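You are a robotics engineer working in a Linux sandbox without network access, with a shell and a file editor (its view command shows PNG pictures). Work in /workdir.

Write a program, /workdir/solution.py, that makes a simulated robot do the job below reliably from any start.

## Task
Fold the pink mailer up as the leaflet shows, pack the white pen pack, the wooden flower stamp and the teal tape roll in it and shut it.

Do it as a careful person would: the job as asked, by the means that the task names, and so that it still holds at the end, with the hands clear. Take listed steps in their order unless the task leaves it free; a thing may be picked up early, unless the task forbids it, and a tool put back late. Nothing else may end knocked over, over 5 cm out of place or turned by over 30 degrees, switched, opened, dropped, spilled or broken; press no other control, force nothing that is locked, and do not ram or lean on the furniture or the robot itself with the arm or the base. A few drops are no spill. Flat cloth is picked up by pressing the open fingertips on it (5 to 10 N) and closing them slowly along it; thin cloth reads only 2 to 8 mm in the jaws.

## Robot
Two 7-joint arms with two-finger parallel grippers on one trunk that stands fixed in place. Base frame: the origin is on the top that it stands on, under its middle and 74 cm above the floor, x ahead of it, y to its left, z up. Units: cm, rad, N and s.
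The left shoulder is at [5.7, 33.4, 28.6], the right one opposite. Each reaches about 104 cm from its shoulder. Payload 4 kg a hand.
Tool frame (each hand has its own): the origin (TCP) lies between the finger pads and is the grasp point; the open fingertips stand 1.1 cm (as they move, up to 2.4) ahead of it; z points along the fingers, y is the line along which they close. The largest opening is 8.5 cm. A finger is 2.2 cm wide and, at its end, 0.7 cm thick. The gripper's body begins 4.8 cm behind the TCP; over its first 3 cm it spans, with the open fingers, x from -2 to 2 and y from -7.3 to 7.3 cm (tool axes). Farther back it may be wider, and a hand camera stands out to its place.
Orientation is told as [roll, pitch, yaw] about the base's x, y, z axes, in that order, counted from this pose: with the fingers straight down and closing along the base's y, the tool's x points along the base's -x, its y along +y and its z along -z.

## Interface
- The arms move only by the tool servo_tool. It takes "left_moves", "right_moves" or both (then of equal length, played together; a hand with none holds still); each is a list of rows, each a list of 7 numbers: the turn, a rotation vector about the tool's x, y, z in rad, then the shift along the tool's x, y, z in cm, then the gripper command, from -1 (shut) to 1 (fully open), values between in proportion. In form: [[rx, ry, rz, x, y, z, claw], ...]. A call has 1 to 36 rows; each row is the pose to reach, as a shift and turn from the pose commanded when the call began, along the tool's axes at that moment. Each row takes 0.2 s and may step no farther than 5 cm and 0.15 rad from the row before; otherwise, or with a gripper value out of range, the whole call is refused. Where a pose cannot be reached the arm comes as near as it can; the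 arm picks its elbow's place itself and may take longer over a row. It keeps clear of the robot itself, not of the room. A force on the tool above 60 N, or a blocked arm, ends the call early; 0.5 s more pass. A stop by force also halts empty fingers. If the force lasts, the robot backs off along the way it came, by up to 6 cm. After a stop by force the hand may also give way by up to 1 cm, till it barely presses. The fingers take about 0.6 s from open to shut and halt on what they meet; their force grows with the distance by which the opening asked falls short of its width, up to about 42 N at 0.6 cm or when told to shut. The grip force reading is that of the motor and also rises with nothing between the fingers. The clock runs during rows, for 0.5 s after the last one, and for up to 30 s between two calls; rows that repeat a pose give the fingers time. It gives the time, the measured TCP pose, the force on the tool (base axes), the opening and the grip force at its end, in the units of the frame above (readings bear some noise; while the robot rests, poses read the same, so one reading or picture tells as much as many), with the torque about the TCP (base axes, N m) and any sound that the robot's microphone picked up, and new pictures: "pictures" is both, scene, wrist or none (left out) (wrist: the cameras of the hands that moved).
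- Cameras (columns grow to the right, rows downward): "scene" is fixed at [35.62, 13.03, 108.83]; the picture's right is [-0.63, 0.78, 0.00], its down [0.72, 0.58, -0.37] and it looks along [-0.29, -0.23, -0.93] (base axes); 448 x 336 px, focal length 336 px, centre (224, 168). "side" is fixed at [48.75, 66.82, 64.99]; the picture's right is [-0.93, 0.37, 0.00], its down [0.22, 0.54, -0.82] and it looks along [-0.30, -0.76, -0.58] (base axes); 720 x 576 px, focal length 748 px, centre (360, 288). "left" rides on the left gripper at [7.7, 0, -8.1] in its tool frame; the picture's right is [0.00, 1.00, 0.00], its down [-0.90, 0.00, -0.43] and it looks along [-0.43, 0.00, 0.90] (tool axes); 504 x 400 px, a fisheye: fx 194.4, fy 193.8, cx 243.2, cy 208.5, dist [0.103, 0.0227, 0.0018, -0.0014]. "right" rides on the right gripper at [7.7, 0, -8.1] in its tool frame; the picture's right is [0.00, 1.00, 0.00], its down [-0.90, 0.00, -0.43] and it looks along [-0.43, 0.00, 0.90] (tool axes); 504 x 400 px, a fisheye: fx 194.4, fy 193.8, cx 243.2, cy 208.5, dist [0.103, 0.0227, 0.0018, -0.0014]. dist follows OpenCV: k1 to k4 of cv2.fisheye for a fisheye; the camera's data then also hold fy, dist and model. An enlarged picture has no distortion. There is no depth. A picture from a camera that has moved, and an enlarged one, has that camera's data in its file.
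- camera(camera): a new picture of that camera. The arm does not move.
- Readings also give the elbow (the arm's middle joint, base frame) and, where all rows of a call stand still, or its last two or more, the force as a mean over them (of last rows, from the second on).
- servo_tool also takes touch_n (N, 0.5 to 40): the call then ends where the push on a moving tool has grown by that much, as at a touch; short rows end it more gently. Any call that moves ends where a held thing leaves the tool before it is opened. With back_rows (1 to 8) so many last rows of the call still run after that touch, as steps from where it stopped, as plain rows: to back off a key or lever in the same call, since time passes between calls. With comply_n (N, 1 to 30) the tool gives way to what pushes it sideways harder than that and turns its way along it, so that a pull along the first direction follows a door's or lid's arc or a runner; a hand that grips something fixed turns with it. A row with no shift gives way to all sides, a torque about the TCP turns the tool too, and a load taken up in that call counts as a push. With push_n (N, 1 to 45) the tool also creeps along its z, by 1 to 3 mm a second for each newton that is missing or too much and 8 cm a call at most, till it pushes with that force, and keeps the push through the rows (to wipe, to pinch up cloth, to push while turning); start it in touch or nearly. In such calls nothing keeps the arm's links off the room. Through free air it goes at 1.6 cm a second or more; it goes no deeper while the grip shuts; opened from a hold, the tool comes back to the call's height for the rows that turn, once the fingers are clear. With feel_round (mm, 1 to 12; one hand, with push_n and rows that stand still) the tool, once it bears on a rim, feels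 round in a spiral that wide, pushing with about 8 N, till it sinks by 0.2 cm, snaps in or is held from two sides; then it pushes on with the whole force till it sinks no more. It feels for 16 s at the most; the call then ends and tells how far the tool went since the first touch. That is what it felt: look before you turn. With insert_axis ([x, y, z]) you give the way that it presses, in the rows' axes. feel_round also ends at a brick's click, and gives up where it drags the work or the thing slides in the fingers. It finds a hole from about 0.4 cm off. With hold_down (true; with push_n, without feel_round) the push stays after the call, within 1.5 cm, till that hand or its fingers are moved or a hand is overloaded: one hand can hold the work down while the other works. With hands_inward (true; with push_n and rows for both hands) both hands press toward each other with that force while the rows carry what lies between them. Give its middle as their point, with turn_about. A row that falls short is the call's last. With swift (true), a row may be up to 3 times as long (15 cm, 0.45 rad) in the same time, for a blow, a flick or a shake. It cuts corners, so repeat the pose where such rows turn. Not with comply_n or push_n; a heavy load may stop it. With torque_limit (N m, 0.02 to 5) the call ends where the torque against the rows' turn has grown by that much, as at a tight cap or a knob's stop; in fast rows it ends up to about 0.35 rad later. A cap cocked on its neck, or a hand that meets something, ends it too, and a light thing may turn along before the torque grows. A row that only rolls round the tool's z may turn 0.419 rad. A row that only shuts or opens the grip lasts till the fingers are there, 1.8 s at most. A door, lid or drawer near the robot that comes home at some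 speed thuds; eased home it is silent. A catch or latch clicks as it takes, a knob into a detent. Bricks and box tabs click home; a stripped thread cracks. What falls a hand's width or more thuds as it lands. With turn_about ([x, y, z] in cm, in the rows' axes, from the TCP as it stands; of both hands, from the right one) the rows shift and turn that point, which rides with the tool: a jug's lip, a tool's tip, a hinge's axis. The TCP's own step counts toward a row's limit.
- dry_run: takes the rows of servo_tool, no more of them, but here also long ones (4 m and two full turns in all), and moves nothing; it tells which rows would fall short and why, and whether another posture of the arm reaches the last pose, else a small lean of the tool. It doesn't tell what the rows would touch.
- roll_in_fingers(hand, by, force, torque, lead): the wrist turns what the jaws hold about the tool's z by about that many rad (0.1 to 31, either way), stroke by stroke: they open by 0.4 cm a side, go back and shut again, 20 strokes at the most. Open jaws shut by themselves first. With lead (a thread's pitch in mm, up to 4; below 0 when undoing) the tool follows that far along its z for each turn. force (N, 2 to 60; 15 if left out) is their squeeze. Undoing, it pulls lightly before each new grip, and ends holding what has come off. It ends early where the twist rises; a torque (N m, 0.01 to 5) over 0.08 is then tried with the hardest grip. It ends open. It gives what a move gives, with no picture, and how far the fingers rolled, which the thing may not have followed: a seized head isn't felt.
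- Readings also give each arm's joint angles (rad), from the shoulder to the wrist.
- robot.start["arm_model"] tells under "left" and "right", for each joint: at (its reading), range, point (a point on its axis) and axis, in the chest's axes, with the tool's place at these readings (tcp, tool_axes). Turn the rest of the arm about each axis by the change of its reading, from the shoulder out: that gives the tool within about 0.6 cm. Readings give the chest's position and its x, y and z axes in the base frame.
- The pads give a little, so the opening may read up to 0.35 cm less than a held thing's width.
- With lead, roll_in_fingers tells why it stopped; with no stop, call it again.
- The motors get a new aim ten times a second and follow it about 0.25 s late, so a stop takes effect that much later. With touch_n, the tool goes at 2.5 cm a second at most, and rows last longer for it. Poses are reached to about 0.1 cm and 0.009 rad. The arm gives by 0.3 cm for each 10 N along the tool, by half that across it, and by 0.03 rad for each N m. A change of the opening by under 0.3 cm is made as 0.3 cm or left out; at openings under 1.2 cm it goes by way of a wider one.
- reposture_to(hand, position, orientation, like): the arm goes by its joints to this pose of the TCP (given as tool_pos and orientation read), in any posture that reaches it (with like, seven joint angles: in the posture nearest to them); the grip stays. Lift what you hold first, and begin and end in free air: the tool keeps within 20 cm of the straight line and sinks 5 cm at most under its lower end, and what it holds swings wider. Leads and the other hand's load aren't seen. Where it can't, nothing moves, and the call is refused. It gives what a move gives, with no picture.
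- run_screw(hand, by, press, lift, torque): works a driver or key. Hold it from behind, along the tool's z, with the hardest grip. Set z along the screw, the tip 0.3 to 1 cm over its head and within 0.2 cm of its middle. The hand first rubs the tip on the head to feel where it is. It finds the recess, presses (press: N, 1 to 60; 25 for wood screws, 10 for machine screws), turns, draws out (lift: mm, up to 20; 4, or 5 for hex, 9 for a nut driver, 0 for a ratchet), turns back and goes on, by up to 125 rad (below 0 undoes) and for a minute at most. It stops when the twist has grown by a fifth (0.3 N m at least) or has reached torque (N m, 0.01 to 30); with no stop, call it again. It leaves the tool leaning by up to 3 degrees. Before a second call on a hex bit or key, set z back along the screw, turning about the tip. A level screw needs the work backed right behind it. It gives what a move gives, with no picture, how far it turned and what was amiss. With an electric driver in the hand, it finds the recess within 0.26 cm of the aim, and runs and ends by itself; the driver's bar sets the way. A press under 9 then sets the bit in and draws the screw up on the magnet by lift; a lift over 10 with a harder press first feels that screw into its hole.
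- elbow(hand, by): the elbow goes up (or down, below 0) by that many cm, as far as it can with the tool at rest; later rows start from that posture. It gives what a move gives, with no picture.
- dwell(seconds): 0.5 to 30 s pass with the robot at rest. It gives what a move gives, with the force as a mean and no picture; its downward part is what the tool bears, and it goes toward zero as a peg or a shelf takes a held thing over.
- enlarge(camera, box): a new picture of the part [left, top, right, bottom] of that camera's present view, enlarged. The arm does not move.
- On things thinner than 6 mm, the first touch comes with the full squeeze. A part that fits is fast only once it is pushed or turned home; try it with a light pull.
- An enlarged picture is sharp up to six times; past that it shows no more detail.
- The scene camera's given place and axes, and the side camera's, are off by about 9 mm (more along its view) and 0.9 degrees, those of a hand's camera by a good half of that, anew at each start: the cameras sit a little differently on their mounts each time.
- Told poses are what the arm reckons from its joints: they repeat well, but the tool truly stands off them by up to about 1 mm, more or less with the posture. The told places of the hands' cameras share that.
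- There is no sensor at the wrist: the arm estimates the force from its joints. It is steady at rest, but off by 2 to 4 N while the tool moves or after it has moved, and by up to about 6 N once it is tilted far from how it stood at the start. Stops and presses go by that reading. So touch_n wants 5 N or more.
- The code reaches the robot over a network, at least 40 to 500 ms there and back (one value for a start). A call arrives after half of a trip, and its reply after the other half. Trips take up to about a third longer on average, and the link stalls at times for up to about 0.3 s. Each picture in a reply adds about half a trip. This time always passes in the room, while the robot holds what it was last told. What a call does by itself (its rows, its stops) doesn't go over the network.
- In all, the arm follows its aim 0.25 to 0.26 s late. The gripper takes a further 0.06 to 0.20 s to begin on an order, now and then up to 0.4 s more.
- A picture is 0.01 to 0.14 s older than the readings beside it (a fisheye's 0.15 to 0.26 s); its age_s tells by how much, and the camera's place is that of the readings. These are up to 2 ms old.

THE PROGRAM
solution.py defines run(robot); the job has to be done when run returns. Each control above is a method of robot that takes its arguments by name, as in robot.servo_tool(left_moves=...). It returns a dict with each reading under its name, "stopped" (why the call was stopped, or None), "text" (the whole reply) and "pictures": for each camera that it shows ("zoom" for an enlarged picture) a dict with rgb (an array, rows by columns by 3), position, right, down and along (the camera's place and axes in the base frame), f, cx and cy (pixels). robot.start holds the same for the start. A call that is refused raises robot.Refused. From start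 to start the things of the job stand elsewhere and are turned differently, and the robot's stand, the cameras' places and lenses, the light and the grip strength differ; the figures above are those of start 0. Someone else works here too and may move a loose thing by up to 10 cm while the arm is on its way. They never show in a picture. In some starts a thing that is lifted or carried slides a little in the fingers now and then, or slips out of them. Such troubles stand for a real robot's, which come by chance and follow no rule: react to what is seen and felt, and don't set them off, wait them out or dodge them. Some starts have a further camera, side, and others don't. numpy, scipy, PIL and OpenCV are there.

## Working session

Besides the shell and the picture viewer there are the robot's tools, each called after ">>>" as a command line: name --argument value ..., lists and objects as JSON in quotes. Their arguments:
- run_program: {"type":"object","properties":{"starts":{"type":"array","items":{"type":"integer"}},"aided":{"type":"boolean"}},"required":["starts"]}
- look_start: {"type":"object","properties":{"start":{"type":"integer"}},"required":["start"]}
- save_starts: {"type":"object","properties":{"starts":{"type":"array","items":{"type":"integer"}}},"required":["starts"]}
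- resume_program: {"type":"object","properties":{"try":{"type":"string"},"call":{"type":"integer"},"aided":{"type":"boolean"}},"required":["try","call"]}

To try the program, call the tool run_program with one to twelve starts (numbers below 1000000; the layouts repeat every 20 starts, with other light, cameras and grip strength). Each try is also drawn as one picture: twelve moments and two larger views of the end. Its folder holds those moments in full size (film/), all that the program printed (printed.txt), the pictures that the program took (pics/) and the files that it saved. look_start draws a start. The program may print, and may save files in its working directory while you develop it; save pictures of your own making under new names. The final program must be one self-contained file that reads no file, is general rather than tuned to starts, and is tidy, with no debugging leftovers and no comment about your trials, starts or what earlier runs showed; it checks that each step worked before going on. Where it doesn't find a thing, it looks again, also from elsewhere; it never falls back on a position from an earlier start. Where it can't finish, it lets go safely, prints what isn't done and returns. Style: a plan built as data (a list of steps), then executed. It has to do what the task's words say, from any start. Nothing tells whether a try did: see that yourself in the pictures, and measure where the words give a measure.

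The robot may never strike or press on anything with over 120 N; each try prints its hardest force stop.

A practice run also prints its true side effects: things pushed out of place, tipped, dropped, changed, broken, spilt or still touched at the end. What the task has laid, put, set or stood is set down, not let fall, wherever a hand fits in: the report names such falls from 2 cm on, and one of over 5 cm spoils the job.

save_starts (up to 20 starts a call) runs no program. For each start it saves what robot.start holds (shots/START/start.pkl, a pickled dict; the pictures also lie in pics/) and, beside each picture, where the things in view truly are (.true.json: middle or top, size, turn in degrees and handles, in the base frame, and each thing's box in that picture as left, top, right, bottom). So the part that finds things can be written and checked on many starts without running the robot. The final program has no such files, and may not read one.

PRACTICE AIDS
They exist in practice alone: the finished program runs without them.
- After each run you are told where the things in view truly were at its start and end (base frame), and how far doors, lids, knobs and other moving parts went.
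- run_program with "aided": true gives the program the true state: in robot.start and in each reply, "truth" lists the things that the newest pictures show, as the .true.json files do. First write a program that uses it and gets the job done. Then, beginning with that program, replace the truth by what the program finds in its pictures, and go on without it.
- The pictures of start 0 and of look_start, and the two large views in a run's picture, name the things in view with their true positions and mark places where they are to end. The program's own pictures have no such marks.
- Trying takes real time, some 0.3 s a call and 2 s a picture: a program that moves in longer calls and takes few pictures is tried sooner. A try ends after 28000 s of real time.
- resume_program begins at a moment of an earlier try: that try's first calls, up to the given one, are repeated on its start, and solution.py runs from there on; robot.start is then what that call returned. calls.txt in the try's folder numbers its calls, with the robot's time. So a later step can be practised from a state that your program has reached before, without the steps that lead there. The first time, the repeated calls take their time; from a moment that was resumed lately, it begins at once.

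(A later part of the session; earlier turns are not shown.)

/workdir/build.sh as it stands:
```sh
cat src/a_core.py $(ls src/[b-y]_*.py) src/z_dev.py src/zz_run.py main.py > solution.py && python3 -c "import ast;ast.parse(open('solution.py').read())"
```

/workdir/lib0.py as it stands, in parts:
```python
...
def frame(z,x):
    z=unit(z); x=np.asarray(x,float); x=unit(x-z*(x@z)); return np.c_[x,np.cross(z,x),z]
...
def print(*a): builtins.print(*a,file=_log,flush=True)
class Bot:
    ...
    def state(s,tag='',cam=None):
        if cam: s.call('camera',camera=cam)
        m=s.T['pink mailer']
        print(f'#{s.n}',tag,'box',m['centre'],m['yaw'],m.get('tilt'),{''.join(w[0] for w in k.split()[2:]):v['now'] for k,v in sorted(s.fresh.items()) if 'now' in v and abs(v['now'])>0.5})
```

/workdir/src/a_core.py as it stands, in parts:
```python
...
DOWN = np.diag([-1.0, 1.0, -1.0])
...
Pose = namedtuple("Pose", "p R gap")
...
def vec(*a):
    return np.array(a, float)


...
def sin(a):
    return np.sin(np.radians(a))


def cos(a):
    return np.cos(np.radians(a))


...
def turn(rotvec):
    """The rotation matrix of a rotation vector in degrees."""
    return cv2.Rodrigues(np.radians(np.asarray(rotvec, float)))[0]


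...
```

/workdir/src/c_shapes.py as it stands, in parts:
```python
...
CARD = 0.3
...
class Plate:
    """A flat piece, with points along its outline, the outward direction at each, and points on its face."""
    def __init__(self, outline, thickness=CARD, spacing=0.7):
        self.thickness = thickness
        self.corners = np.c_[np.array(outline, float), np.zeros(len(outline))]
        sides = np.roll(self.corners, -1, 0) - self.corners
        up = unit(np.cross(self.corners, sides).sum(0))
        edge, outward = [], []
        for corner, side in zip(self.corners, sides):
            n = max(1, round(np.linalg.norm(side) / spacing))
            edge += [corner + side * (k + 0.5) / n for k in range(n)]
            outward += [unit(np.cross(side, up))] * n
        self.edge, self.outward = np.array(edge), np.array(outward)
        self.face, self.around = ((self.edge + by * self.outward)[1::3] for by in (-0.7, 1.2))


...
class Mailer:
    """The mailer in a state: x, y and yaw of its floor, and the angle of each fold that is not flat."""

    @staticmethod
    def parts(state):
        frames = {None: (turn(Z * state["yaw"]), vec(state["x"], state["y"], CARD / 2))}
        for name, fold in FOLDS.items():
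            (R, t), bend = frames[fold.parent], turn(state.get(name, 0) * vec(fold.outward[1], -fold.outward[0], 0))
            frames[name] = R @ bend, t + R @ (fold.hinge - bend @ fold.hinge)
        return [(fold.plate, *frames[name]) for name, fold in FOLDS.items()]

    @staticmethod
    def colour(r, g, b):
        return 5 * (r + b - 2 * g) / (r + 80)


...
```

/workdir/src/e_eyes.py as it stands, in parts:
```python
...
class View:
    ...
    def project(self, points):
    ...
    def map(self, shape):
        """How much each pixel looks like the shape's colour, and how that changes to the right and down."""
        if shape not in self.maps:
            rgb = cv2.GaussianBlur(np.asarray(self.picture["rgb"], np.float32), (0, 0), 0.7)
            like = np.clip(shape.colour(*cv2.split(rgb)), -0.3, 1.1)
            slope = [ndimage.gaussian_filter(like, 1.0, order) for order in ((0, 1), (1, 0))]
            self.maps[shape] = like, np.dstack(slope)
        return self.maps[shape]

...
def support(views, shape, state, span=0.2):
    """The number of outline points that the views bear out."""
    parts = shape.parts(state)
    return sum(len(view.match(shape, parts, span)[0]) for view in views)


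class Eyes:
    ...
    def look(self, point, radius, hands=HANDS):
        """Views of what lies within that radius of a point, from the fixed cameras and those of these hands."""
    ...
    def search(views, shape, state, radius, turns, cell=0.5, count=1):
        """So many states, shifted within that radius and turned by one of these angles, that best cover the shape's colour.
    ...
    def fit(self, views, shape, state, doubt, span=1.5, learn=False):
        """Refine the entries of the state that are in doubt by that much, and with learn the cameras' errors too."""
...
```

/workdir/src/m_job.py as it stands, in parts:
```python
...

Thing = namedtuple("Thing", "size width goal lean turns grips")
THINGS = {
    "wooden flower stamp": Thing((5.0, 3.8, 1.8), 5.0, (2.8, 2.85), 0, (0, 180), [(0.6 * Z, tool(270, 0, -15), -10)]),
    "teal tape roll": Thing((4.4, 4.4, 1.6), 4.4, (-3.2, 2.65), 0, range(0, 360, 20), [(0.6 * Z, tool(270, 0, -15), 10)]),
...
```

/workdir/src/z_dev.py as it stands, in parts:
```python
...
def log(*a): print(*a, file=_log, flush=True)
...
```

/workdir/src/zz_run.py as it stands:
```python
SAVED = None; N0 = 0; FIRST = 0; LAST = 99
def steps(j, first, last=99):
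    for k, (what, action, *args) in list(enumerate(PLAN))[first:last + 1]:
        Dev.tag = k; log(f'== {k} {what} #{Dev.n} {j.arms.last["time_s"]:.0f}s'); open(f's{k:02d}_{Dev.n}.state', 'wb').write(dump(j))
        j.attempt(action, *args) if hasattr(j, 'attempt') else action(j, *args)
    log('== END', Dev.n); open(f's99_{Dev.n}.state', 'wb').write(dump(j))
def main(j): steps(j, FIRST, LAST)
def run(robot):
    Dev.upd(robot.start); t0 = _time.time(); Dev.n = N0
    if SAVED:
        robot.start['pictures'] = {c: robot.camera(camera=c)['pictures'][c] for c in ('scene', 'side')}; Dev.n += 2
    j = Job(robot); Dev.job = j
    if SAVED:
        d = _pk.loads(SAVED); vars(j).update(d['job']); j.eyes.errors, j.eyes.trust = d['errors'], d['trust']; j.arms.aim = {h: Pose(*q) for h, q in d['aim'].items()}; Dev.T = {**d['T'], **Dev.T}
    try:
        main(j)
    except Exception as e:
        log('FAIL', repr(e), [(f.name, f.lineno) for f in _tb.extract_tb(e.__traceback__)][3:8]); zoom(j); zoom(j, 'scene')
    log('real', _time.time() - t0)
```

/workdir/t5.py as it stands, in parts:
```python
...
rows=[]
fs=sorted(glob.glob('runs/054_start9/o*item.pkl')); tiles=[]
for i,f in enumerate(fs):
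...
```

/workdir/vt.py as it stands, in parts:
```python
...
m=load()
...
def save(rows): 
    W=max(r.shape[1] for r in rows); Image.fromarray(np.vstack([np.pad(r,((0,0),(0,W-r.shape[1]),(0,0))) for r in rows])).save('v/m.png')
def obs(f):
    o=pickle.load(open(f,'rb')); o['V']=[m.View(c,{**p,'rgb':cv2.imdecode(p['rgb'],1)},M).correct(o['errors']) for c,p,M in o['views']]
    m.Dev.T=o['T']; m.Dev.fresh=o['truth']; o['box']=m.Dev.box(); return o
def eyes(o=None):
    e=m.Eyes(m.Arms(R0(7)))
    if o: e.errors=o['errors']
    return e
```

```bash
cd /workdir && for n in 200 217; do awk '/-- white/,0' runs/057_start$n/log.txt | grep -v RETRY | cut -c1-250; done; sed -n 40,200p fake.py; cat k1.py
```

```text
-- white pen pack
#74 99s R(26.6,-4.2,14.6|8.5) F(3,1,1) d(-3.4,16.3,-2|0)  >> right hand out of reach, approached as far as the arm can: row 10 (row 10: joint 7 at its end (1 is at the shoulder); short by 6.4
real 218.11098551750183
-- white pen pack
#77 76s R(32.6,19.8,2.1|6.4) F(-1,1,0) d(-7.6,2.4,24|0) 
#78 78s R(32.6,19.7,1.7|4.4) F(-0,1,0) d(-7.6,2.4,24|0) 
#79 79s R(32.6,19.8,5.7|4.4) F(1,1,-2) d(-7.6,2.4,24|0) 
#80 80s R(32.7,14.4,12.8|4.4) F(1,1,-2) d(-7.6,2.4,24|0)  >> right hand out of reach, approached as far as the arm can: row 5 (row 5: the arm would meet the other arm; short by 0.6 cm and 0.0
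real 193.32074856758118
        L += line((0, 0, -8.3), (0, 0, -12), 3.75, 'body') + line((0, 0, -14), (0, 0, -31), 4.5, 'body', 2.5) + [('camera', np.array([8.2, 0, -10.1]), 2.1), ('box', np.array([-3.3, 0, -10.6]), 2.)] + line((6.3, -3, -18), (6.3, 3, -18), 2.2, 'white')
        L = [(n, p + R @ c, r) for n, c, r in L]
        return L + line(P[5], P[3], 4.5, 'forearm', 3) + line(P[3], P[1], 4.7, 'upper', 3)
    def note(s, key, v):
        st = [f for f in traceback.extract_stack() if f.filename.endswith('solution.py') and f.name not in ('run', 'main', 'go', 'move', 'call', '_dev_call', '_dev_move', 'g', 'travel', 'go_home', 'rise', 'slide', 'hold', 'release', '<lambda>', 'execute', 'attempt', 'steps', 'approach', 'press', 'withdraw')]
        k = (' '.join(f'{f.name}:{f.lineno}' for f in st[-2:]), key)
        if k not in s.notes or v < s.notes[k][0]: s.notes[k] = (v, s.t)
    def check(s, moved):
        B = {h: s.balls(h) for h in s.q}
        def pair(a, b, ta, tb):
            d = np.linalg.norm(np.array([x[1] for x in a])[:, None] - np.array([x[1] for x in b]), axis=2) - np.array([x[2] for x in a])[:, None] - np.array([x[2] for x in b])
            i, k = np.unravel_index(d.argmin(), d.shape)
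            if d[i, k] < s.margin: s.note(f'{ta}.{a[i][0]}~{tb}.{b[k][0]}', d[i, k])
        pair(B['left'], B['right'], 'L', 'R')
        for h in moved:
            H = h[0].upper(); pair(B[h], FIX, H, '')
            hand = [b for b in B[h] if b[0] not in ('forearm', 'upper')]
            pair(hand, line((6, 33, 0), (6, 33, 28), 4.8, 'base', 3) + line((6, -33, 0), (6, -33, 28), 4.8, 'base', 3) + [b for b in B[h] if b[0] == 'upper'], H, '')
            lim = np.array(s.model[h]['range']); room = np.degrees(np.minimum(s.q[h] - lim[:, 0], lim[:, 1] - s.q[h]))
            for i in np.flatnonzero(room < [8, 8, 8, 1.5, 8, 5, 8]): s.note(f'{H} joint{i + 1}', room[i])
            bd = s.truth['order board']; M = rod([0, 0, -np.radians(bd['yaw'])])
            for n, c, r in hand:
                on = c[0] < (49 + .81 * c[1] if s.diag else 38)
                if n != 'finger' and on and c[2] - r < .5: s.note(f'{H}.{n}~table', c[2] - r)
                e = np.abs(M @ (c - np.r_[bd['centre'][:2], 0])) - np.r_[np.array(bd['size'][:2]) / 2 - 1.5, 2.8]; d = np.linalg.norm(np.maximum(e, 0)) - r
                if d < .5 and not getattr(s, 'picking', False): s.note(f'{H}.{n}~board', d)
            w = min((c[1] + 72 + c[0]) * .707 - r if s.diag else c[1] + 72 - r for n, c, r in B[h])
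            if w < 6: s.note(f'{H}~wall', w)
            if s.extra: s.extra(s, H, hand)
    def reply(s, text=''):
        r = {'time_s': s.t, 'stopped': None, 'text': text, 'truth': list(s.truth.values()), 'chest position': s.chest}
        for h in s.q:
            p, R, P, A = s.fk(h, s.q[h])
            r.update({h + '_tool_pos': p, h + '_orientation': Rotation.from_matrix(R @ DOWN).as_euler('xyz'), h + '_gripper_width': s.gap[h], h + '_wrist_force': [0, 0, 0], h + '_elbow': P[3], h + '_joint angles': s.q[h], h + '_grip_force': 0})
        return r
    def servo_tool(s, **kw):
        hands = [h for h in s.q if h + '_moves' in kw]; c0 = dict(s.cmd); s.calls += 1
        for i in range(len(kw[hands[0] + '_moves'])):
            for h in hands:
                row = np.array(kw[h + '_moves'][i]); p, R = c0[h]; s.cmd[h] = (p + R @ row[3:6], R @ rod(row[:3])); s.gap[h] = (row[6] + 1) * 4.25
                s.q[h], e = s.ik(h, *s.cmd[h], s.q[h])
                if e > .2: s.note(f'{h} REACH', -e)
            s.t += .2; s.check(hands)
        s.t += 1.0
        return s.reply()
    def reposture_to(s, hand, position, orientation, like):
        s.cmd[hand] = (np.array(position), Rotation.from_euler('xyz', orientation).as_matrix() @ DOWN)
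        s.q[hand], e = s.ik(hand, *s.cmd[hand], np.array(like)); s.t += 9; s.check([hand]); s.note(f'{hand} reposture', 0)
        if e > .2: s.note(f'{hand} REACH', -e)
        return s.reply()
    def dwell(s, seconds): s.t += seconds + .5; return s.reply()
    def camera(s, **k): return s.reply()
def load():
    import importlib.util
    sp = importlib.util.spec_from_file_location('solution', 'solution.py'); m = importlib.util.module_from_spec(sp); sp.loader.exec_module(m)
    m.zoom = m.peek = m.snap = lambda *a, **k: None; m.Dev.verbose = False
    return m
def trial(m, n, fn, quiet=False, place=None):
    r = Fake(n); m.Dev.upd(r.start); j = m.Job(r); m.Dev.job = j; j.state.update(zip(('x', 'y', 'yaw'), m.Dev.box() if place is None else place))
    def observe(expected=(), **k):
        j.state.update(dict(expected))
        if ('back ear', 1) in dict(expected): j.state['back'] = 78
    j.observe = observe; j.eyes.look = lambda *a, **k: []; m.Dev.keep = False; m.require = lambda *a: None
    fn(j)
    if not quiet:
        print(f'start {n}: {r.t:.0f}s {r.calls} calls', sum('reposture' in k for w, k in r.notes), 'rep')
        for (w, k), (v, t) in r.notes.items():
            if 'reposture' not in k: print(f'  {t:4.0f} {w} {k} {v:.1f}')
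    return r
from fake import *
from collections import defaultdict
m=load()
def f(j):
    j.arms.robot.picking=True
    for what,a,*args in m.PLAN[:int(sys.argv[1])]: a(j,*args)
D=defaultdict(dict); T=[]
for n in sys.argv[2:]:
    r=trial(m,int(n),f,quiet=True); T.append(round(r.t))
    for (w,k),(v,t) in r.notes.items():
        if 'reposture' not in k and (v<.5 or 'wall' in k or 'joint' in k): key=(w.split(':')[0],k); D[key][n]=min(round(float(v),1),D[key].get(n,99))
print(T)
for k,d in D.items(): print(k, d if len(d)<7 else f'{len(d)} starts min {min(d.values())} at {min(d,key=d.get)}')
```

```bash
cd /workdir && python3 - <<'E'
p='src/c_shapes.py'; s=open(p).read()
s=s.replace("return 5 * (r + b - 2 * g) / (r + 80)\n",'''return np.clip(5 * (r + b - 2 * g) / (r + 80), -0.3, 1.1)


class Thing:
    """A thing to pack, in a state: x, y, z, yaw and pitch of its middle, in the base frame or in that of a hand.

    One whose sides are much darker than its top is known by its top alone.
    """

    def __init__(self, name, size, colour, is_round=False, by_top=False):
        self.name, self.size, self.colour = name, vec(*size), colour
        corners = [(cos(a), sin(a)) for a in range(0, 360, 15)] if is_round else [(1, -1), (1, 1), (-1, 1), (-1, -1)]
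        self.plate = Plate(corners * self.size[:2] / 2, 0 if by_top else size[2], 0.5)
        self.turns = [0] if is_round else np.arange(0, 180, 60 / size[0])

    def parts(self, state):
        hand = state.get("hand", Pose(0 * Z, DOWN, 0))
        R = hand.R @ DOWN @ turn(Y * state.get("pitch", 0)) @ turn(Z * state["yaw"])
        middle = hand.p + hand.R @ DOWN @ middle_of(state)
        return [(self.plate, R, middle + R[:, 2] * (self.size[2] - self.plate.thickness) / 2)]


def middle_of(state):
    return vec(state["x"], state["y"], state["z"])


def woody(r, g, b):
    return np.minimum(8 * np.log((r + 20) / (g + 20)), 16 * np.log((g + 20) / (b + 20)) - 1)


STAMP = Thing("wooden flower stamp", (5.0, 3.8, 1.8), woody)
TAPE = Thing("teal tape roll", (4.4, 4.4, 1.6), lambda r, g, b: np.clip(4 * (g - r) / (g + 40), 0.15, 1.3), is_round=True)
PEN = Thing("white pen pack", (14.8, 4.4, 1.7), lambda r, g, b: 3 * np.log(np.maximum(b, 70) / 130), by_top=True)
''')
s=s.replace("for by in (-0.7, 1.2))","for by in (-0.7, 1.0))")
open(p,'w').write(s)
p='src/e_eyes.py'; s=open(p).read()
s=s.replace("like = np.clip(shape.colour(*cv2.split(rgb)), -0.3, 1.1)","like = shape.colour(*cv2.split(rgb))")
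open(p,'w').write(s)
p='src/m_job.py'; s=open(p).read()
s=s.replace('Thing = namedtuple("Thing"','Old = namedtuple("Thing"').replace(': Thing((',': Old((')
open(p,'w').write(s)
E
sh build.sh; cat > t6.py <<'E'
from vt import *
rows=[]
for f in ('runs/057_start200','runs/057_start217'):
    o=obs(sorted(glob.glob(f+'/o*look.pkl'))[0])
    for v in (o['V'][0],o['V'][2]):
        r=[cv2.resize(v.picture['rgb'],(480,360))]
        for th,(a,b) in ((m.STAMP,(-1,3)),(m.TAPE,(0,1.4)),(m.PEN,(-1.5,2))):
            r.append(cv2.resize(np.dstack([np.clip((v.map(th)[0]-a)/(b-a)*255,0,255).astype(np.uint8)]*3),(480,360)))
        rows.append(np.hstack(r))
save(rows)
E
python3 t6.py
```

```text
(no output)
```

View /workdir/v/m.png

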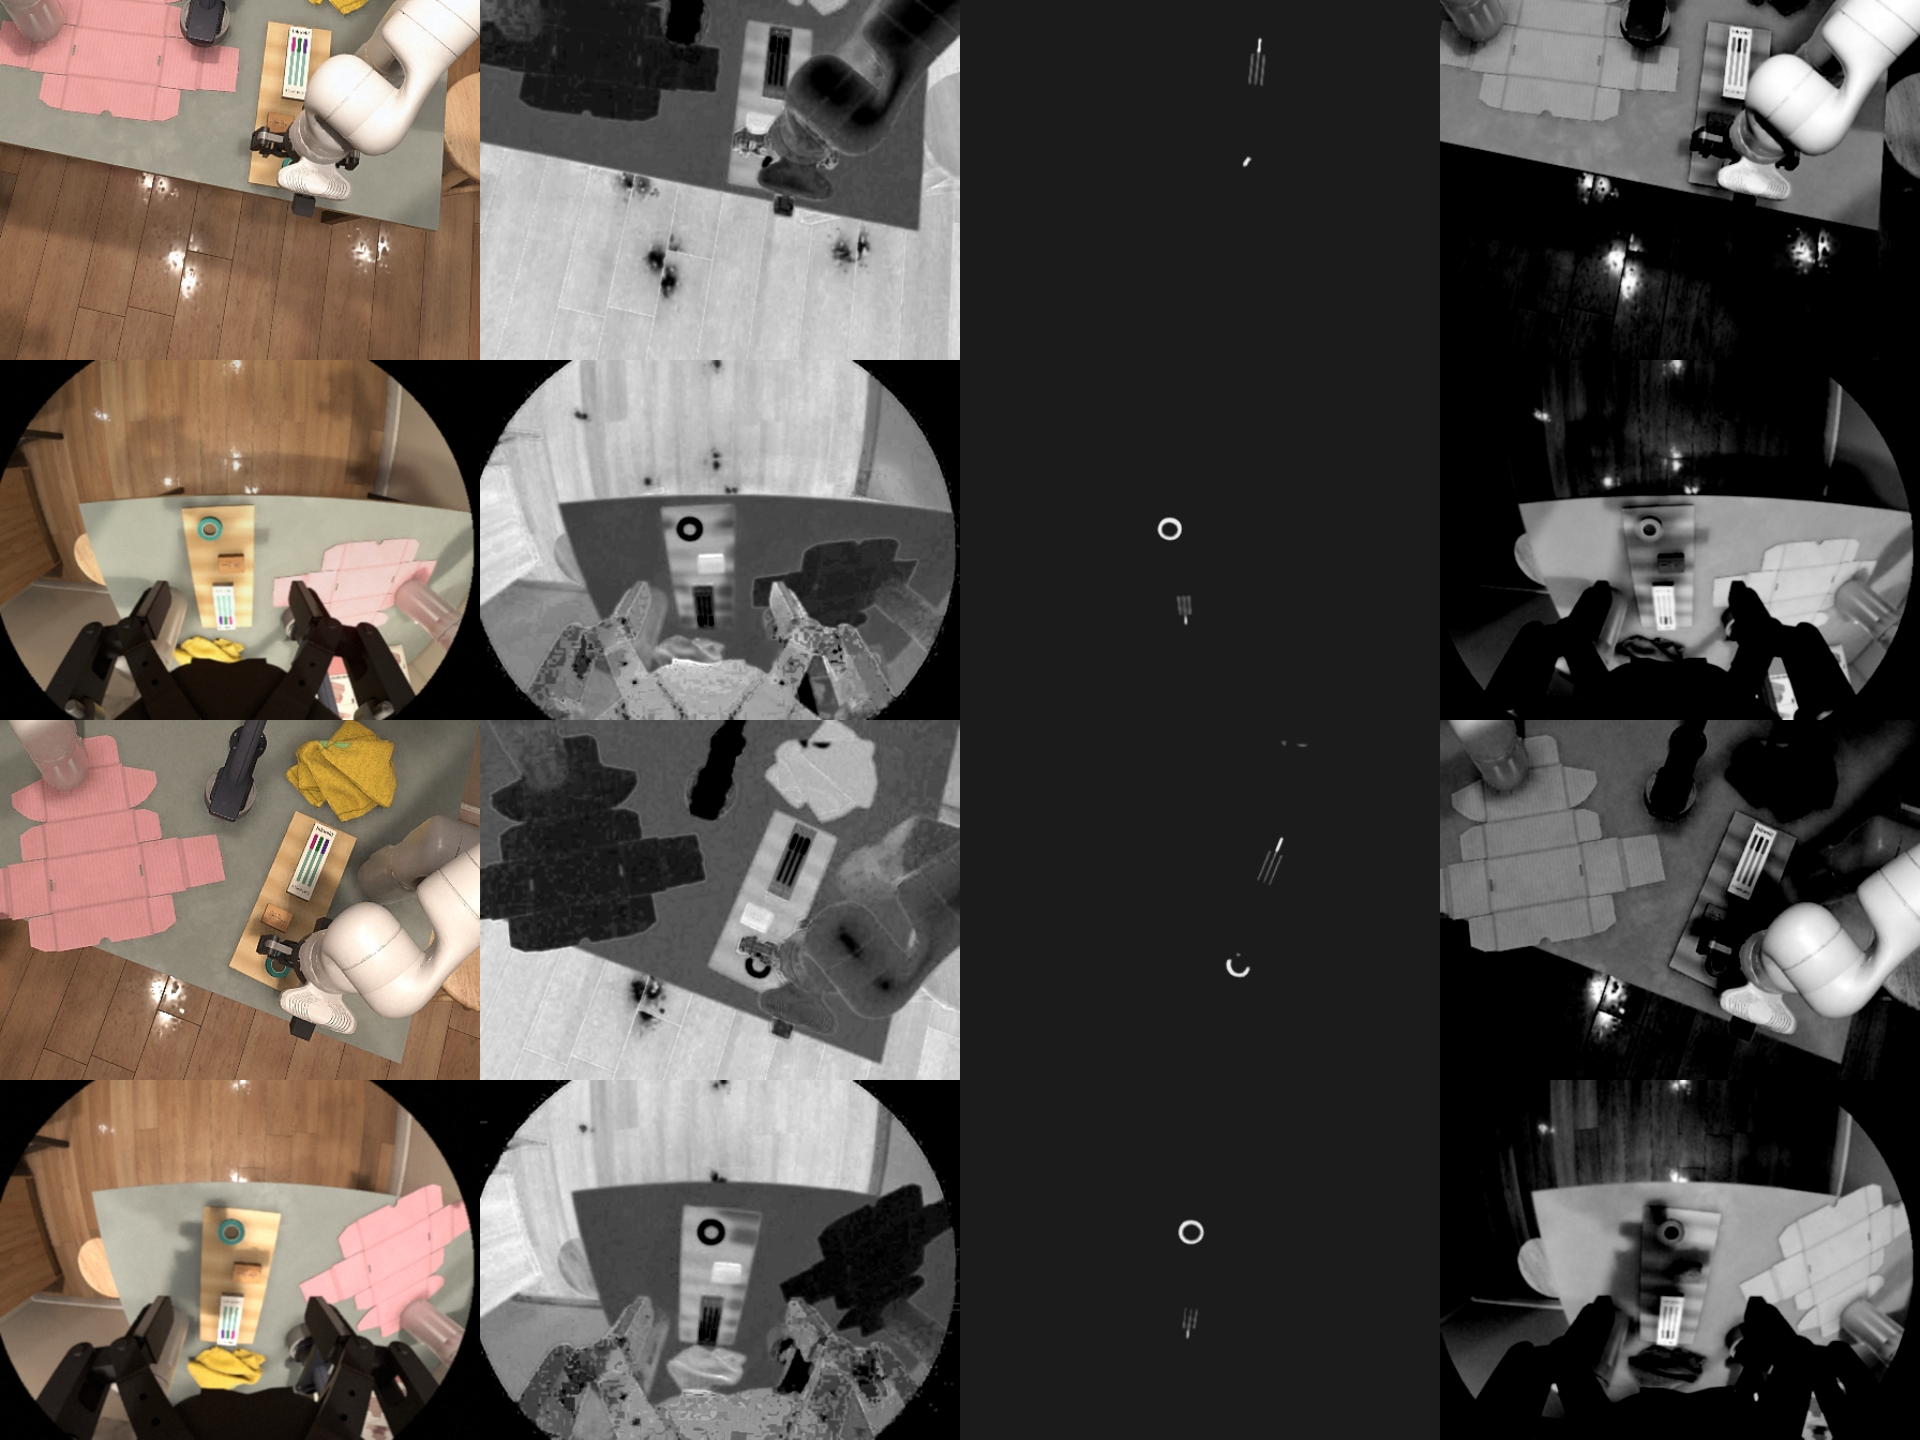

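```bash
cd /workdir && python3 - <<'E'
p='src/c_shapes.py'; s=open(p).read()
a=s.index('def woody')
s=s[:a]+'''def woody(r, g, b):
    return np.min([8 * np.log((r + 20) / (g + 20)), 16 * np.log((g + 20) / (b + 20)) - 1, r / 15 - 3], 0).clip(-0.5)


def teal(r, g, b):
    return np.clip(4 * (g - r) / (g + 40) - 0.15, 0, 1.2)


def white(r, g, b):
    return 3 * np.log(np.maximum(b, 70) / 130) + teal(r, g, b)


STAMP = Thing("wooden flower stamp", (5.0, 3.8, 1.8), woody)
TAPE = Thing("teal tape roll", (4.4, 4.4, 1.6), teal, is_round=True)
PEN = Thing("white pen pack", (14.8, 4.4, 1.7), white, by_top=True)
'''
s=s.replace("for by in (-0.7, 1.0))","for by in (-0.6, 1.0))")
open(p,'w').write(s)
p='src/e_eyes.py'; s=open(p).read()
s=s.replace('''    @staticmethod
    def sweep(''','''    def spot(self, views, thing, state, radius):
        """The best fit of a thing that lies within that radius of where the state has it."""
        guesses = self.search(views, thing, state, radius, thing.turns, count=4)
        return max((self.fit(views, thing, g, {"x": 2, "y": 2, "z": 0.4, "yaw": 10}, 0.9) for g in (state, *guesses)), key=lambda f: f.support)

    @staticmethod
    def sweep(''')
open(p,'w').write(s)
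E
sh build.sh; cat > t7.py <<'E'
from vt import *
import sys
noside=len(sys.argv)>2
TH={t.name:t for t in (m.STAMP,m.TAPE,m.PEN)}
def res(o,th,F,V):
    t=o['T'][th.name]; d=m.middle_of(F.state)-t['centre']; a=0 if th is m.TAPE else (F.state['yaw']-t['yaw'])%180-90
    per='+'.join(str(m.support([v],th,F.state)) for v in V)
    return f"{th.name.split()[-2][0]}({d[0]:.1f},{d[1]:.1f},{d[2]:.1f},{a:.0f}|{per})".replace('-0.0','0').replace('0.0','0').replace('0.','.')
for d in sorted(glob.glob(sys.argv[1])):
  print(d[5:]); t0=time.time()
  for f in sorted(glob.glob(d+'/o*look.pkl')):
    o=obs(f); V=[v for v in o['V'] if not(noside and v.index==1)]; e=eyes(o)
    print('  L',*[res(o,th,e.spot(V,th,dict(x=30,y=12,z=1.7,yaw=0),36),V) for th in TH.values()])
  s=''
  for f in sorted(glob.glob(d+'/o*item.pkl')):
    o=obs(f); V=[v for v in o['V'] if not(noside and v.index==1)]; e=eyes(o); th=TH[o['info'][0]]; c=np.array(o['T'][th.name]['centre'])
    if c[2]>3 or min(np.linalg.norm(h[0]-c) for h in o['hands'].values())>15: continue
    s+=' '+res(o,th,e.spot(V,th,dict(x=c[0]+2,y=c[1]-1.3,z=1.5,yaw=20),12),V)
  print('  H'+s,f'{time.time()-t0:.0f}s')
E
python3 t7.py 'runs/05[467]_start[29]*' > v/a.txt & python3 t7.py 'runs/05[467]_start[29]*' 1 > v/b.txt; wait; cat v/a.txt; echo NOSIDE; cat v/b.txt
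```

```text
054_start2
  H 0s
054_start9
NOSIDE
054_start2
  H 0s
054_start9Traceback (most recent call last):
  File "/workdir/t7.py", line 18, in <module>
    s+=' '+res(o,th,e.spot(V,th,dict(x=c[0]+2,y=c[1]-1.3,z=1.5,yaw=20),12),V)
                    ~~~~~~^^^^^^^^^^^^^^^^^^^^^^^^^^^^^^^^^^^^^^^^^^^^^^^^
  File "/workdir/solution.py", line 464, in spot
    return max((self.fit(views, thing, g, {"x": 2, "y": 2, "z": 0.4, "yaw": 10}, 0.9) for g in (state, *guesses)), key=lambda f: f.support)
  File "/workdir/solution.py", line 464, in <genexpr>
    return max((self.fit(views, thing, g, {"x": 2, "y": 2, "z": 0.4, "yaw": 10}, 0.9) for g in (state, *guesses)), key=lambda f: f.support)
                ~~~~~~~~^^^^^^^^^^^^^^^^^^^^^^^^^^^^^^^^^^^^^^^^^^^^^^^^^^^^^^^^^^^^^
  File "/workdir/solution.py", line 494, in fit
    matches = [view.match(shape, parts, span) for view in views]
               ~~~~~~~~~~^^^^^^^^^^^^^^^^^^^^
  File "/workdir/solution.py", line 380, in match
    owner, local, outward = rim(parts, self.eye)
                            ^^^
NameError: name 'rim' is not defined
Traceback (most recent call last):
  File "/workdir/t7.py", line 18, in <module>
    s+=' '+res(o,th,e.spot(V,th,dict(x=c[0]+2,y=c[1]-1.3,z=1.5,yaw=20),12),V)
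                    ~~~~~~^^^^^^^^^^^^^^^^^^^^^^^^^^^^^^^^^^^^^^^^^^^^^^^^
  File "/workdir/solution.py", line 464, in spot
    return max((self.fit(views, thing, g, {"x": 2, "y": 2, "z": 0.4, "yaw": 10}, 0.9) for g in (state, *guesses)), key=lambda f: f.support)
  File "/workdir/solution.py", line 464, in <genexpr>
    return max((self.fit(views, thing, g, {"x": 2, "y": 2, "z": 0.4, "yaw": 10}, 0.9) for g in (state, *guesses)), key=lambda f: f.support)
                ~~~~~~~~^^^^^^^^^^^^^^^^^^^^^^^^^^^^^^^^^^^^^^^^^^^^^^^^^^^^^^^^^^^^^
  File "/workdir/solution.py", line 494, in fit
    matches = [view.match(shape, parts, span) for view in views]
               ~~~~~~~~~~^^^^^^^^^^^^^^^^^^^^
  File "/workdir/solution.py", line 380, in match
    owner, local, outward = rim(parts, self.eye)
                            ^^^
NameError: name 'rim' is not defined
```

```bash
cd /workdir && cat >> src/c_shapes.py <<'E'


def rim(parts, eye):
    """The outline points in sight from the eye: their part, their place in it, and their outward direction there."""
    owner = np.concatenate([np.full(len(part[0].edge), k) for k, part in enumerate(parts)])
    local = []
    for plate, R, t in parts:
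        seen_from = (eye - t) @ R
        side = np.full(len(plate.edge), np.sign(seen_from[2]))
        if plate.thickness > CARD:
            side[((seen_from - plate.edge) * plate.outward).sum(1) > 0] *= -1
        local.append(plate.edge + np.outer(side, Z * plate.thickness / 2))
    local, outward = np.concatenate(local), np.concatenate([part[0].outward for part in parts])
    points, free = placed(parts, owner, local), np.ones(len(owner), bool)
    for k, (plate, R, t) in enumerate(parts):
        a, b = (eye - t) @ R, (points - t) @ R
        hit = (a + (b - a) * (a[2] / (a[2] - b[:, 2] + 1e-9))[:, None])[:, :2]
        inside = ((hit > plate.corners.min(0)[:2] + 0.1) & (hit < plate.corners.max(0)[:2] - 0.1)).all(1)
        free &= ~(inside & (a[2] * b[:, 2] < 0) & (owner != k))
    return owner[free], local[free], outward[free]


def placed(parts, owner, local):
    """Points of parts in the base frame."""
    R, t = (np.array([part[k] for part in parts]) for k in (1, 2))
    return np.einsum("nij,nj->ni", R[owner], local) + t[owner]
E
(git --version && cd src && git init -q && git add -A && git -c user.name=a -c user.email=a@b commit -qm a) || cp -r src v/src_bak
sh build.sh; python3 t7.py 'runs/05[467]_start[29]*' > v/a.txt & python3 t7.py 'runs/05[467]_start[29]*' 1 > v/b.txt; wait; cat v/a.txt; echo NOSIDE; cat v/b.txt
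```

```text
054_start2
  H 0s
054_start9
  H f(.2,-.1,0,-1|11+23+35+31) f(.2,-.1,.1,-0|35+0+31+23) t(.2,-.1,.1,0|24+21+23+0) t(.1,0,0,0|24+0+19+7) p(.3,-.1,-.1,-1|64+44+47+67) p(.1,0,-.8,-0|14+17+2+63) 1s
056_start202
  L f(-.1,-.1,.2,-0|32+33+32+32) t(.3,-.2,.3,0|24+19+14+3) p(0,-.1,0,-0|20+78+78+16)
  L f(-.1,-.3,.3,-1|32+32+27+27) t(.1,-.2,.1,0|24+18+24+3) p(0,-.2,.1,-0|74+78+75+18)
  H f(-.1,-.2,.5,-1|17+24+21+25) t(0,-.1,.1,0|18+22+24+3) t(.3,-.2,.4,0|17+20+14+17) t(-.1,-.2,.1,0|19+22+21+24) p(.1,-.2,0,-0|64+63+76+18) 4s
057_start200
  L f(.1,-.2,.1,1|21+28+17+32) t(.1,-.1,.3,0|3+21+16+13) p(.1,-.3,.1,-0|74+23+27+37)
  L f(.1,-.2,.2,0|34+33+5+21) t(.1,-.1,.4,0|24+21+18+21) p(.1,-.3,0,0|74+24+7+40)
  H f(.2,-.6,.1,0|0+29+11+8) t(.1,-.3,.2,0|6+23+13+15) t(.2,-.3,.2,0|9+17+8+16) 4s
057_start203
  L f(.4,.2,.4,0|0+21+31+18) t(0,.1,-.1,0|0+11+24+0) p(.1,0,-.1,1|53+78+75+0)
  L f(-.1,0,.1,0|31+26+12+25) t(.1,.1,0,0|24+11+24+0) p(.1,0,-.1,1|76+78+42+0)
  H f(0,-.1,-.1,0|0+20+29+34) t(.1,-.1,-.1,0|7+2+24+24) t(0,-.1,-.1,0|0+8+24+24) p(.1,0,-.3,0|12+73+63+78) 3s
057_start205
  L f(-.1,-.1,-.1,-0|23+33+31+2) t(.2,-.1,.1,0|19+23+24+21) p(.1,-.1,0,-0|76+40+75+0)
  L f(0,-.1,0,0|34+29+15+0) t(0,-.1,.3,0|24+24+24+22) p(.1,-.1,0,-0|77+64+0+0)
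  H f(-.4,-.2,-.3,-1|3+12+32+35) t(-.2,-.2,-.1,0|0+20+24+24) t(-.5,-.1,-.3,0|0+7+24+23) p(.2,-.1,0,-0|24+47+68+72) 3s
057_start212
  L f(-.1,.1,.2,1|33+31+33+24) t(-.3,0,0,0|15+20+24+2) p(-.2,0,0,0|75+78+15+0)
  L f(-.2,0,0,1|31+22+31+19) t(-.3,0,-.2,0|18+22+23+0) p(-.2,0,0,1|75+78+76+0)
  H f(-.1,0,0,0|26+23+32+22) t(-.1,0,-.1,0|20+2+15+2) t(-.2,0,.1,0|20+17+20+1) p(-.2,0,-.1,1|70+78+77+0) 3s
057_start217
  L f(0,-.8,-.2,-0|17+24+18+5) t(.1,-.2,-.2,0|13+15+22+0) p(.2,-.1,.1,-0|74+78+73+0)
  L f(.2,-.2,.6,-1|33+33+9+0) t(.1,-.2,-.1,0|24+17+17+0) p(.2,-.1,.1,-0|76+78+69+0)
  H f(-4.4,-2.2,-1.5,90|13+7+15+13) t(0,-.3,-.1,0|0+22+19+0) t(.2,-.1,.1,0|10+22+16+0) p(.2,-.1,.1,-0|55+71+71+48) 2s
057_start218
  L f(-.1,-.1,0,0|33+28+33+4) t(-.1,-.2,0,0|24+20+24+0) p(-.1,-.1,0,0|75+78+30+24)
  L f(17.1,-7.7,-.8,90|26+10+21+16) t(-.4,-.1,-.3,0|0+21+24+0) p(-.1,-.1,.1,0|41+78+77+23)
  H f(-.2,-.1,-.1,0|7+23+34+1) t(-.1,-.1,.2,0|24+11+23+0) t(-.2,-.1,0,0|10+18+15+3) p(-.1,-.1,-.1,0|28+78+78+20) 3s
NOSIDE
054_start2
  H 0s
054_start9
  H f(.1,0,-.1,-0|11+35+32) f(.2,-.1,.1,-0|35+31+23) t(.1,-.1,-.1,0|24+22+0) t(.1,0,0,0|24+19+7) p(.2,0,-.5,-1|64+47+78) p(.1,0,-.7,-0|14+1+63) 1s
056_start202
  L f(-.1,-.1,.3,-1|32+32+30) t(.3,-.1,.2,0|24+14+2) p(0,-.1,.1,-0|21+78+18)
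  L f(.1,0,.2,-1|32+32+28) t(.1,-.1,-.3,0|24+24+1) p(.1,-.1,-.1,-0|77+76+19)
  H f(0,-.2,0,-0|17+32+29) t(.1,0,-.2,0|19+24+3) t(-.4,-.4,-.4,0|1+20+7) t(0,-.2,.1,0|19+22+23) p(.1,-.2,-.1,-0|64+78+19) 2s
057_start200
  L f(-.3,.3,-.3,3|17+31+32) t(.1,.1,.2,0|3+22+10) p(.1,-.3,0,-0|74+30+39)
  L f(0,-.2,.1,-0|34+4+21) t(-.1,0,-.2,0|24+19+17) p(.1,-.3,-.1,0|75+5+40)
  H f(-.6,.1,-.6,0|0+17+28) t(-.1,0,-.4,0|4+22+24) t(-.5,0,-.4,0|5+22+8) 2s
057_start203
  L f(-16.5,-2.9,-.1,81|14+25+0) t(-.1,0,-.2,0|0+24+0) p(.1,0,.2,1|52+75+0)
  L f(-.7,.8,0,-50|4+4+24) t(-.2,0,-.2,0|24+24+0) p(.1,0,.2,1|76+41+0)
  H f(0,-.1,-.2,1|0+28+34) t(.1,-.1,-.1,0|7+24+24) t(-.1,-.1,-.3,0|0+24+24) p(.3,0,.1,0|11+61+78) 2s
057_start205
  L f(9.5,-1.4,-.9,89|17+18+21) t(0,0,0,0|18+24+24) p(.1,-.1,-.1,-0|76+76+0)
  L f(1.1,-.9,-.8,2|18+17+21) t(0,0,.3,0|24+24+22) p(.1,-.1,0,-0|77+0+0)
  H f(-.5,-.2,-.4,-1|1+32+35) t(-.3,-.1,-.2,0|0+24+24) t(-.5,-.1,-.4,0|0+24+23) p(-.1,-.1,-.1,-0|22+67+76) 3s
057_start212
  L f(-.1,.1,.3,0|32+33+24) t(-.1,.2,-.4,0|16+24+1) p(-17.6,1.6,-1.4,1|38+40+26)
  L f(-.2,0,-.1,0|31+32+19) t(-.1,.4,0,0|22+18+0) p(-.1,0,-.1,1|76+78+0)
  H f(0,.2,.3,-1|23+20+25) t(-.1,0,-.1,0|20+16+2) t(0,0,-.1,0|21+16+2) p(-.1,0,-.2,1|70+78+0) 3s
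057_start217
  L f(-17.0,-.7,.2,89|16+28+6) t(0,.1,-.2,0|13+24+0) p(.2,-.1,.2,-0|74+72+0)
  L f(-15.7,7.9,-.2,89|20+26+0) t(.2,-.3,-.1,0|24+17+0) p(.1,0,-.2,-0|76+69+0)
  H f(4.3,-3.0,-1.4,90|16+11+10) t(-.1,-.1,-.5,0|0+24+0) t(.2,0,0,0|10+13+0) p(.1,0,-.3,-1|55+69+71) 2s
057_start218
  L f(-.1,-.1,0,-0|32+33+4) t(-.1,-.1,-.2,0|24+24+0) p(-.1,-.1,-.2,0|76+31+25)
  L f(17.0,-7.7,-.6,89|25+21+14) t(-.5,.2,0,0|0+20+0) p(-.1,-.1,.1,0|41+77+23)
  H f(-.2,-.1,-.2,1|7+36+2) t(-.1,-.1,-.1,0|24+19+0) t(0,-.1,0,0|9+17+3) p(-.1,-.2,-.1,0|31+78+21) 2sbash: git: command not found
```

```bash
cd /workdir && cat > t6.py <<'E'
from vt import *
rows=[]
for f in ('runs/057_start217','runs/057_start205','runs/057_start200'):
  for k,i in (('look',0),('item',1)):
    o=obs(sorted(glob.glob(f+f'/o*{k}.pkl'))[i]); c=np.array(o['T'][m.STAMP.name]['centre']); r=[]
    for v in o['V']:
        q=v.project(c); h=int(9*v.picture['f']/np.linalg.norm(c-v.eye)); q=np.clip(q,0,v.picture['rgb'].shape[1::-1])
        g=np.dstack([np.clip((v.map(m.STAMP)[0])/3.5*255,0,255).astype(np.uint8)]*3)
        for im in (v.picture['rgb'],g): r.append(cv2.resize(cv2.getRectSubPix(im,(2*h,2*h),tuple(map(float,q))),(230,230),interpolation=cv2.INTER_NEAREST))
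    rows.append(np.hstack(r))
save(rows)
E
python3 t6.py
```

```text
(no output)
```

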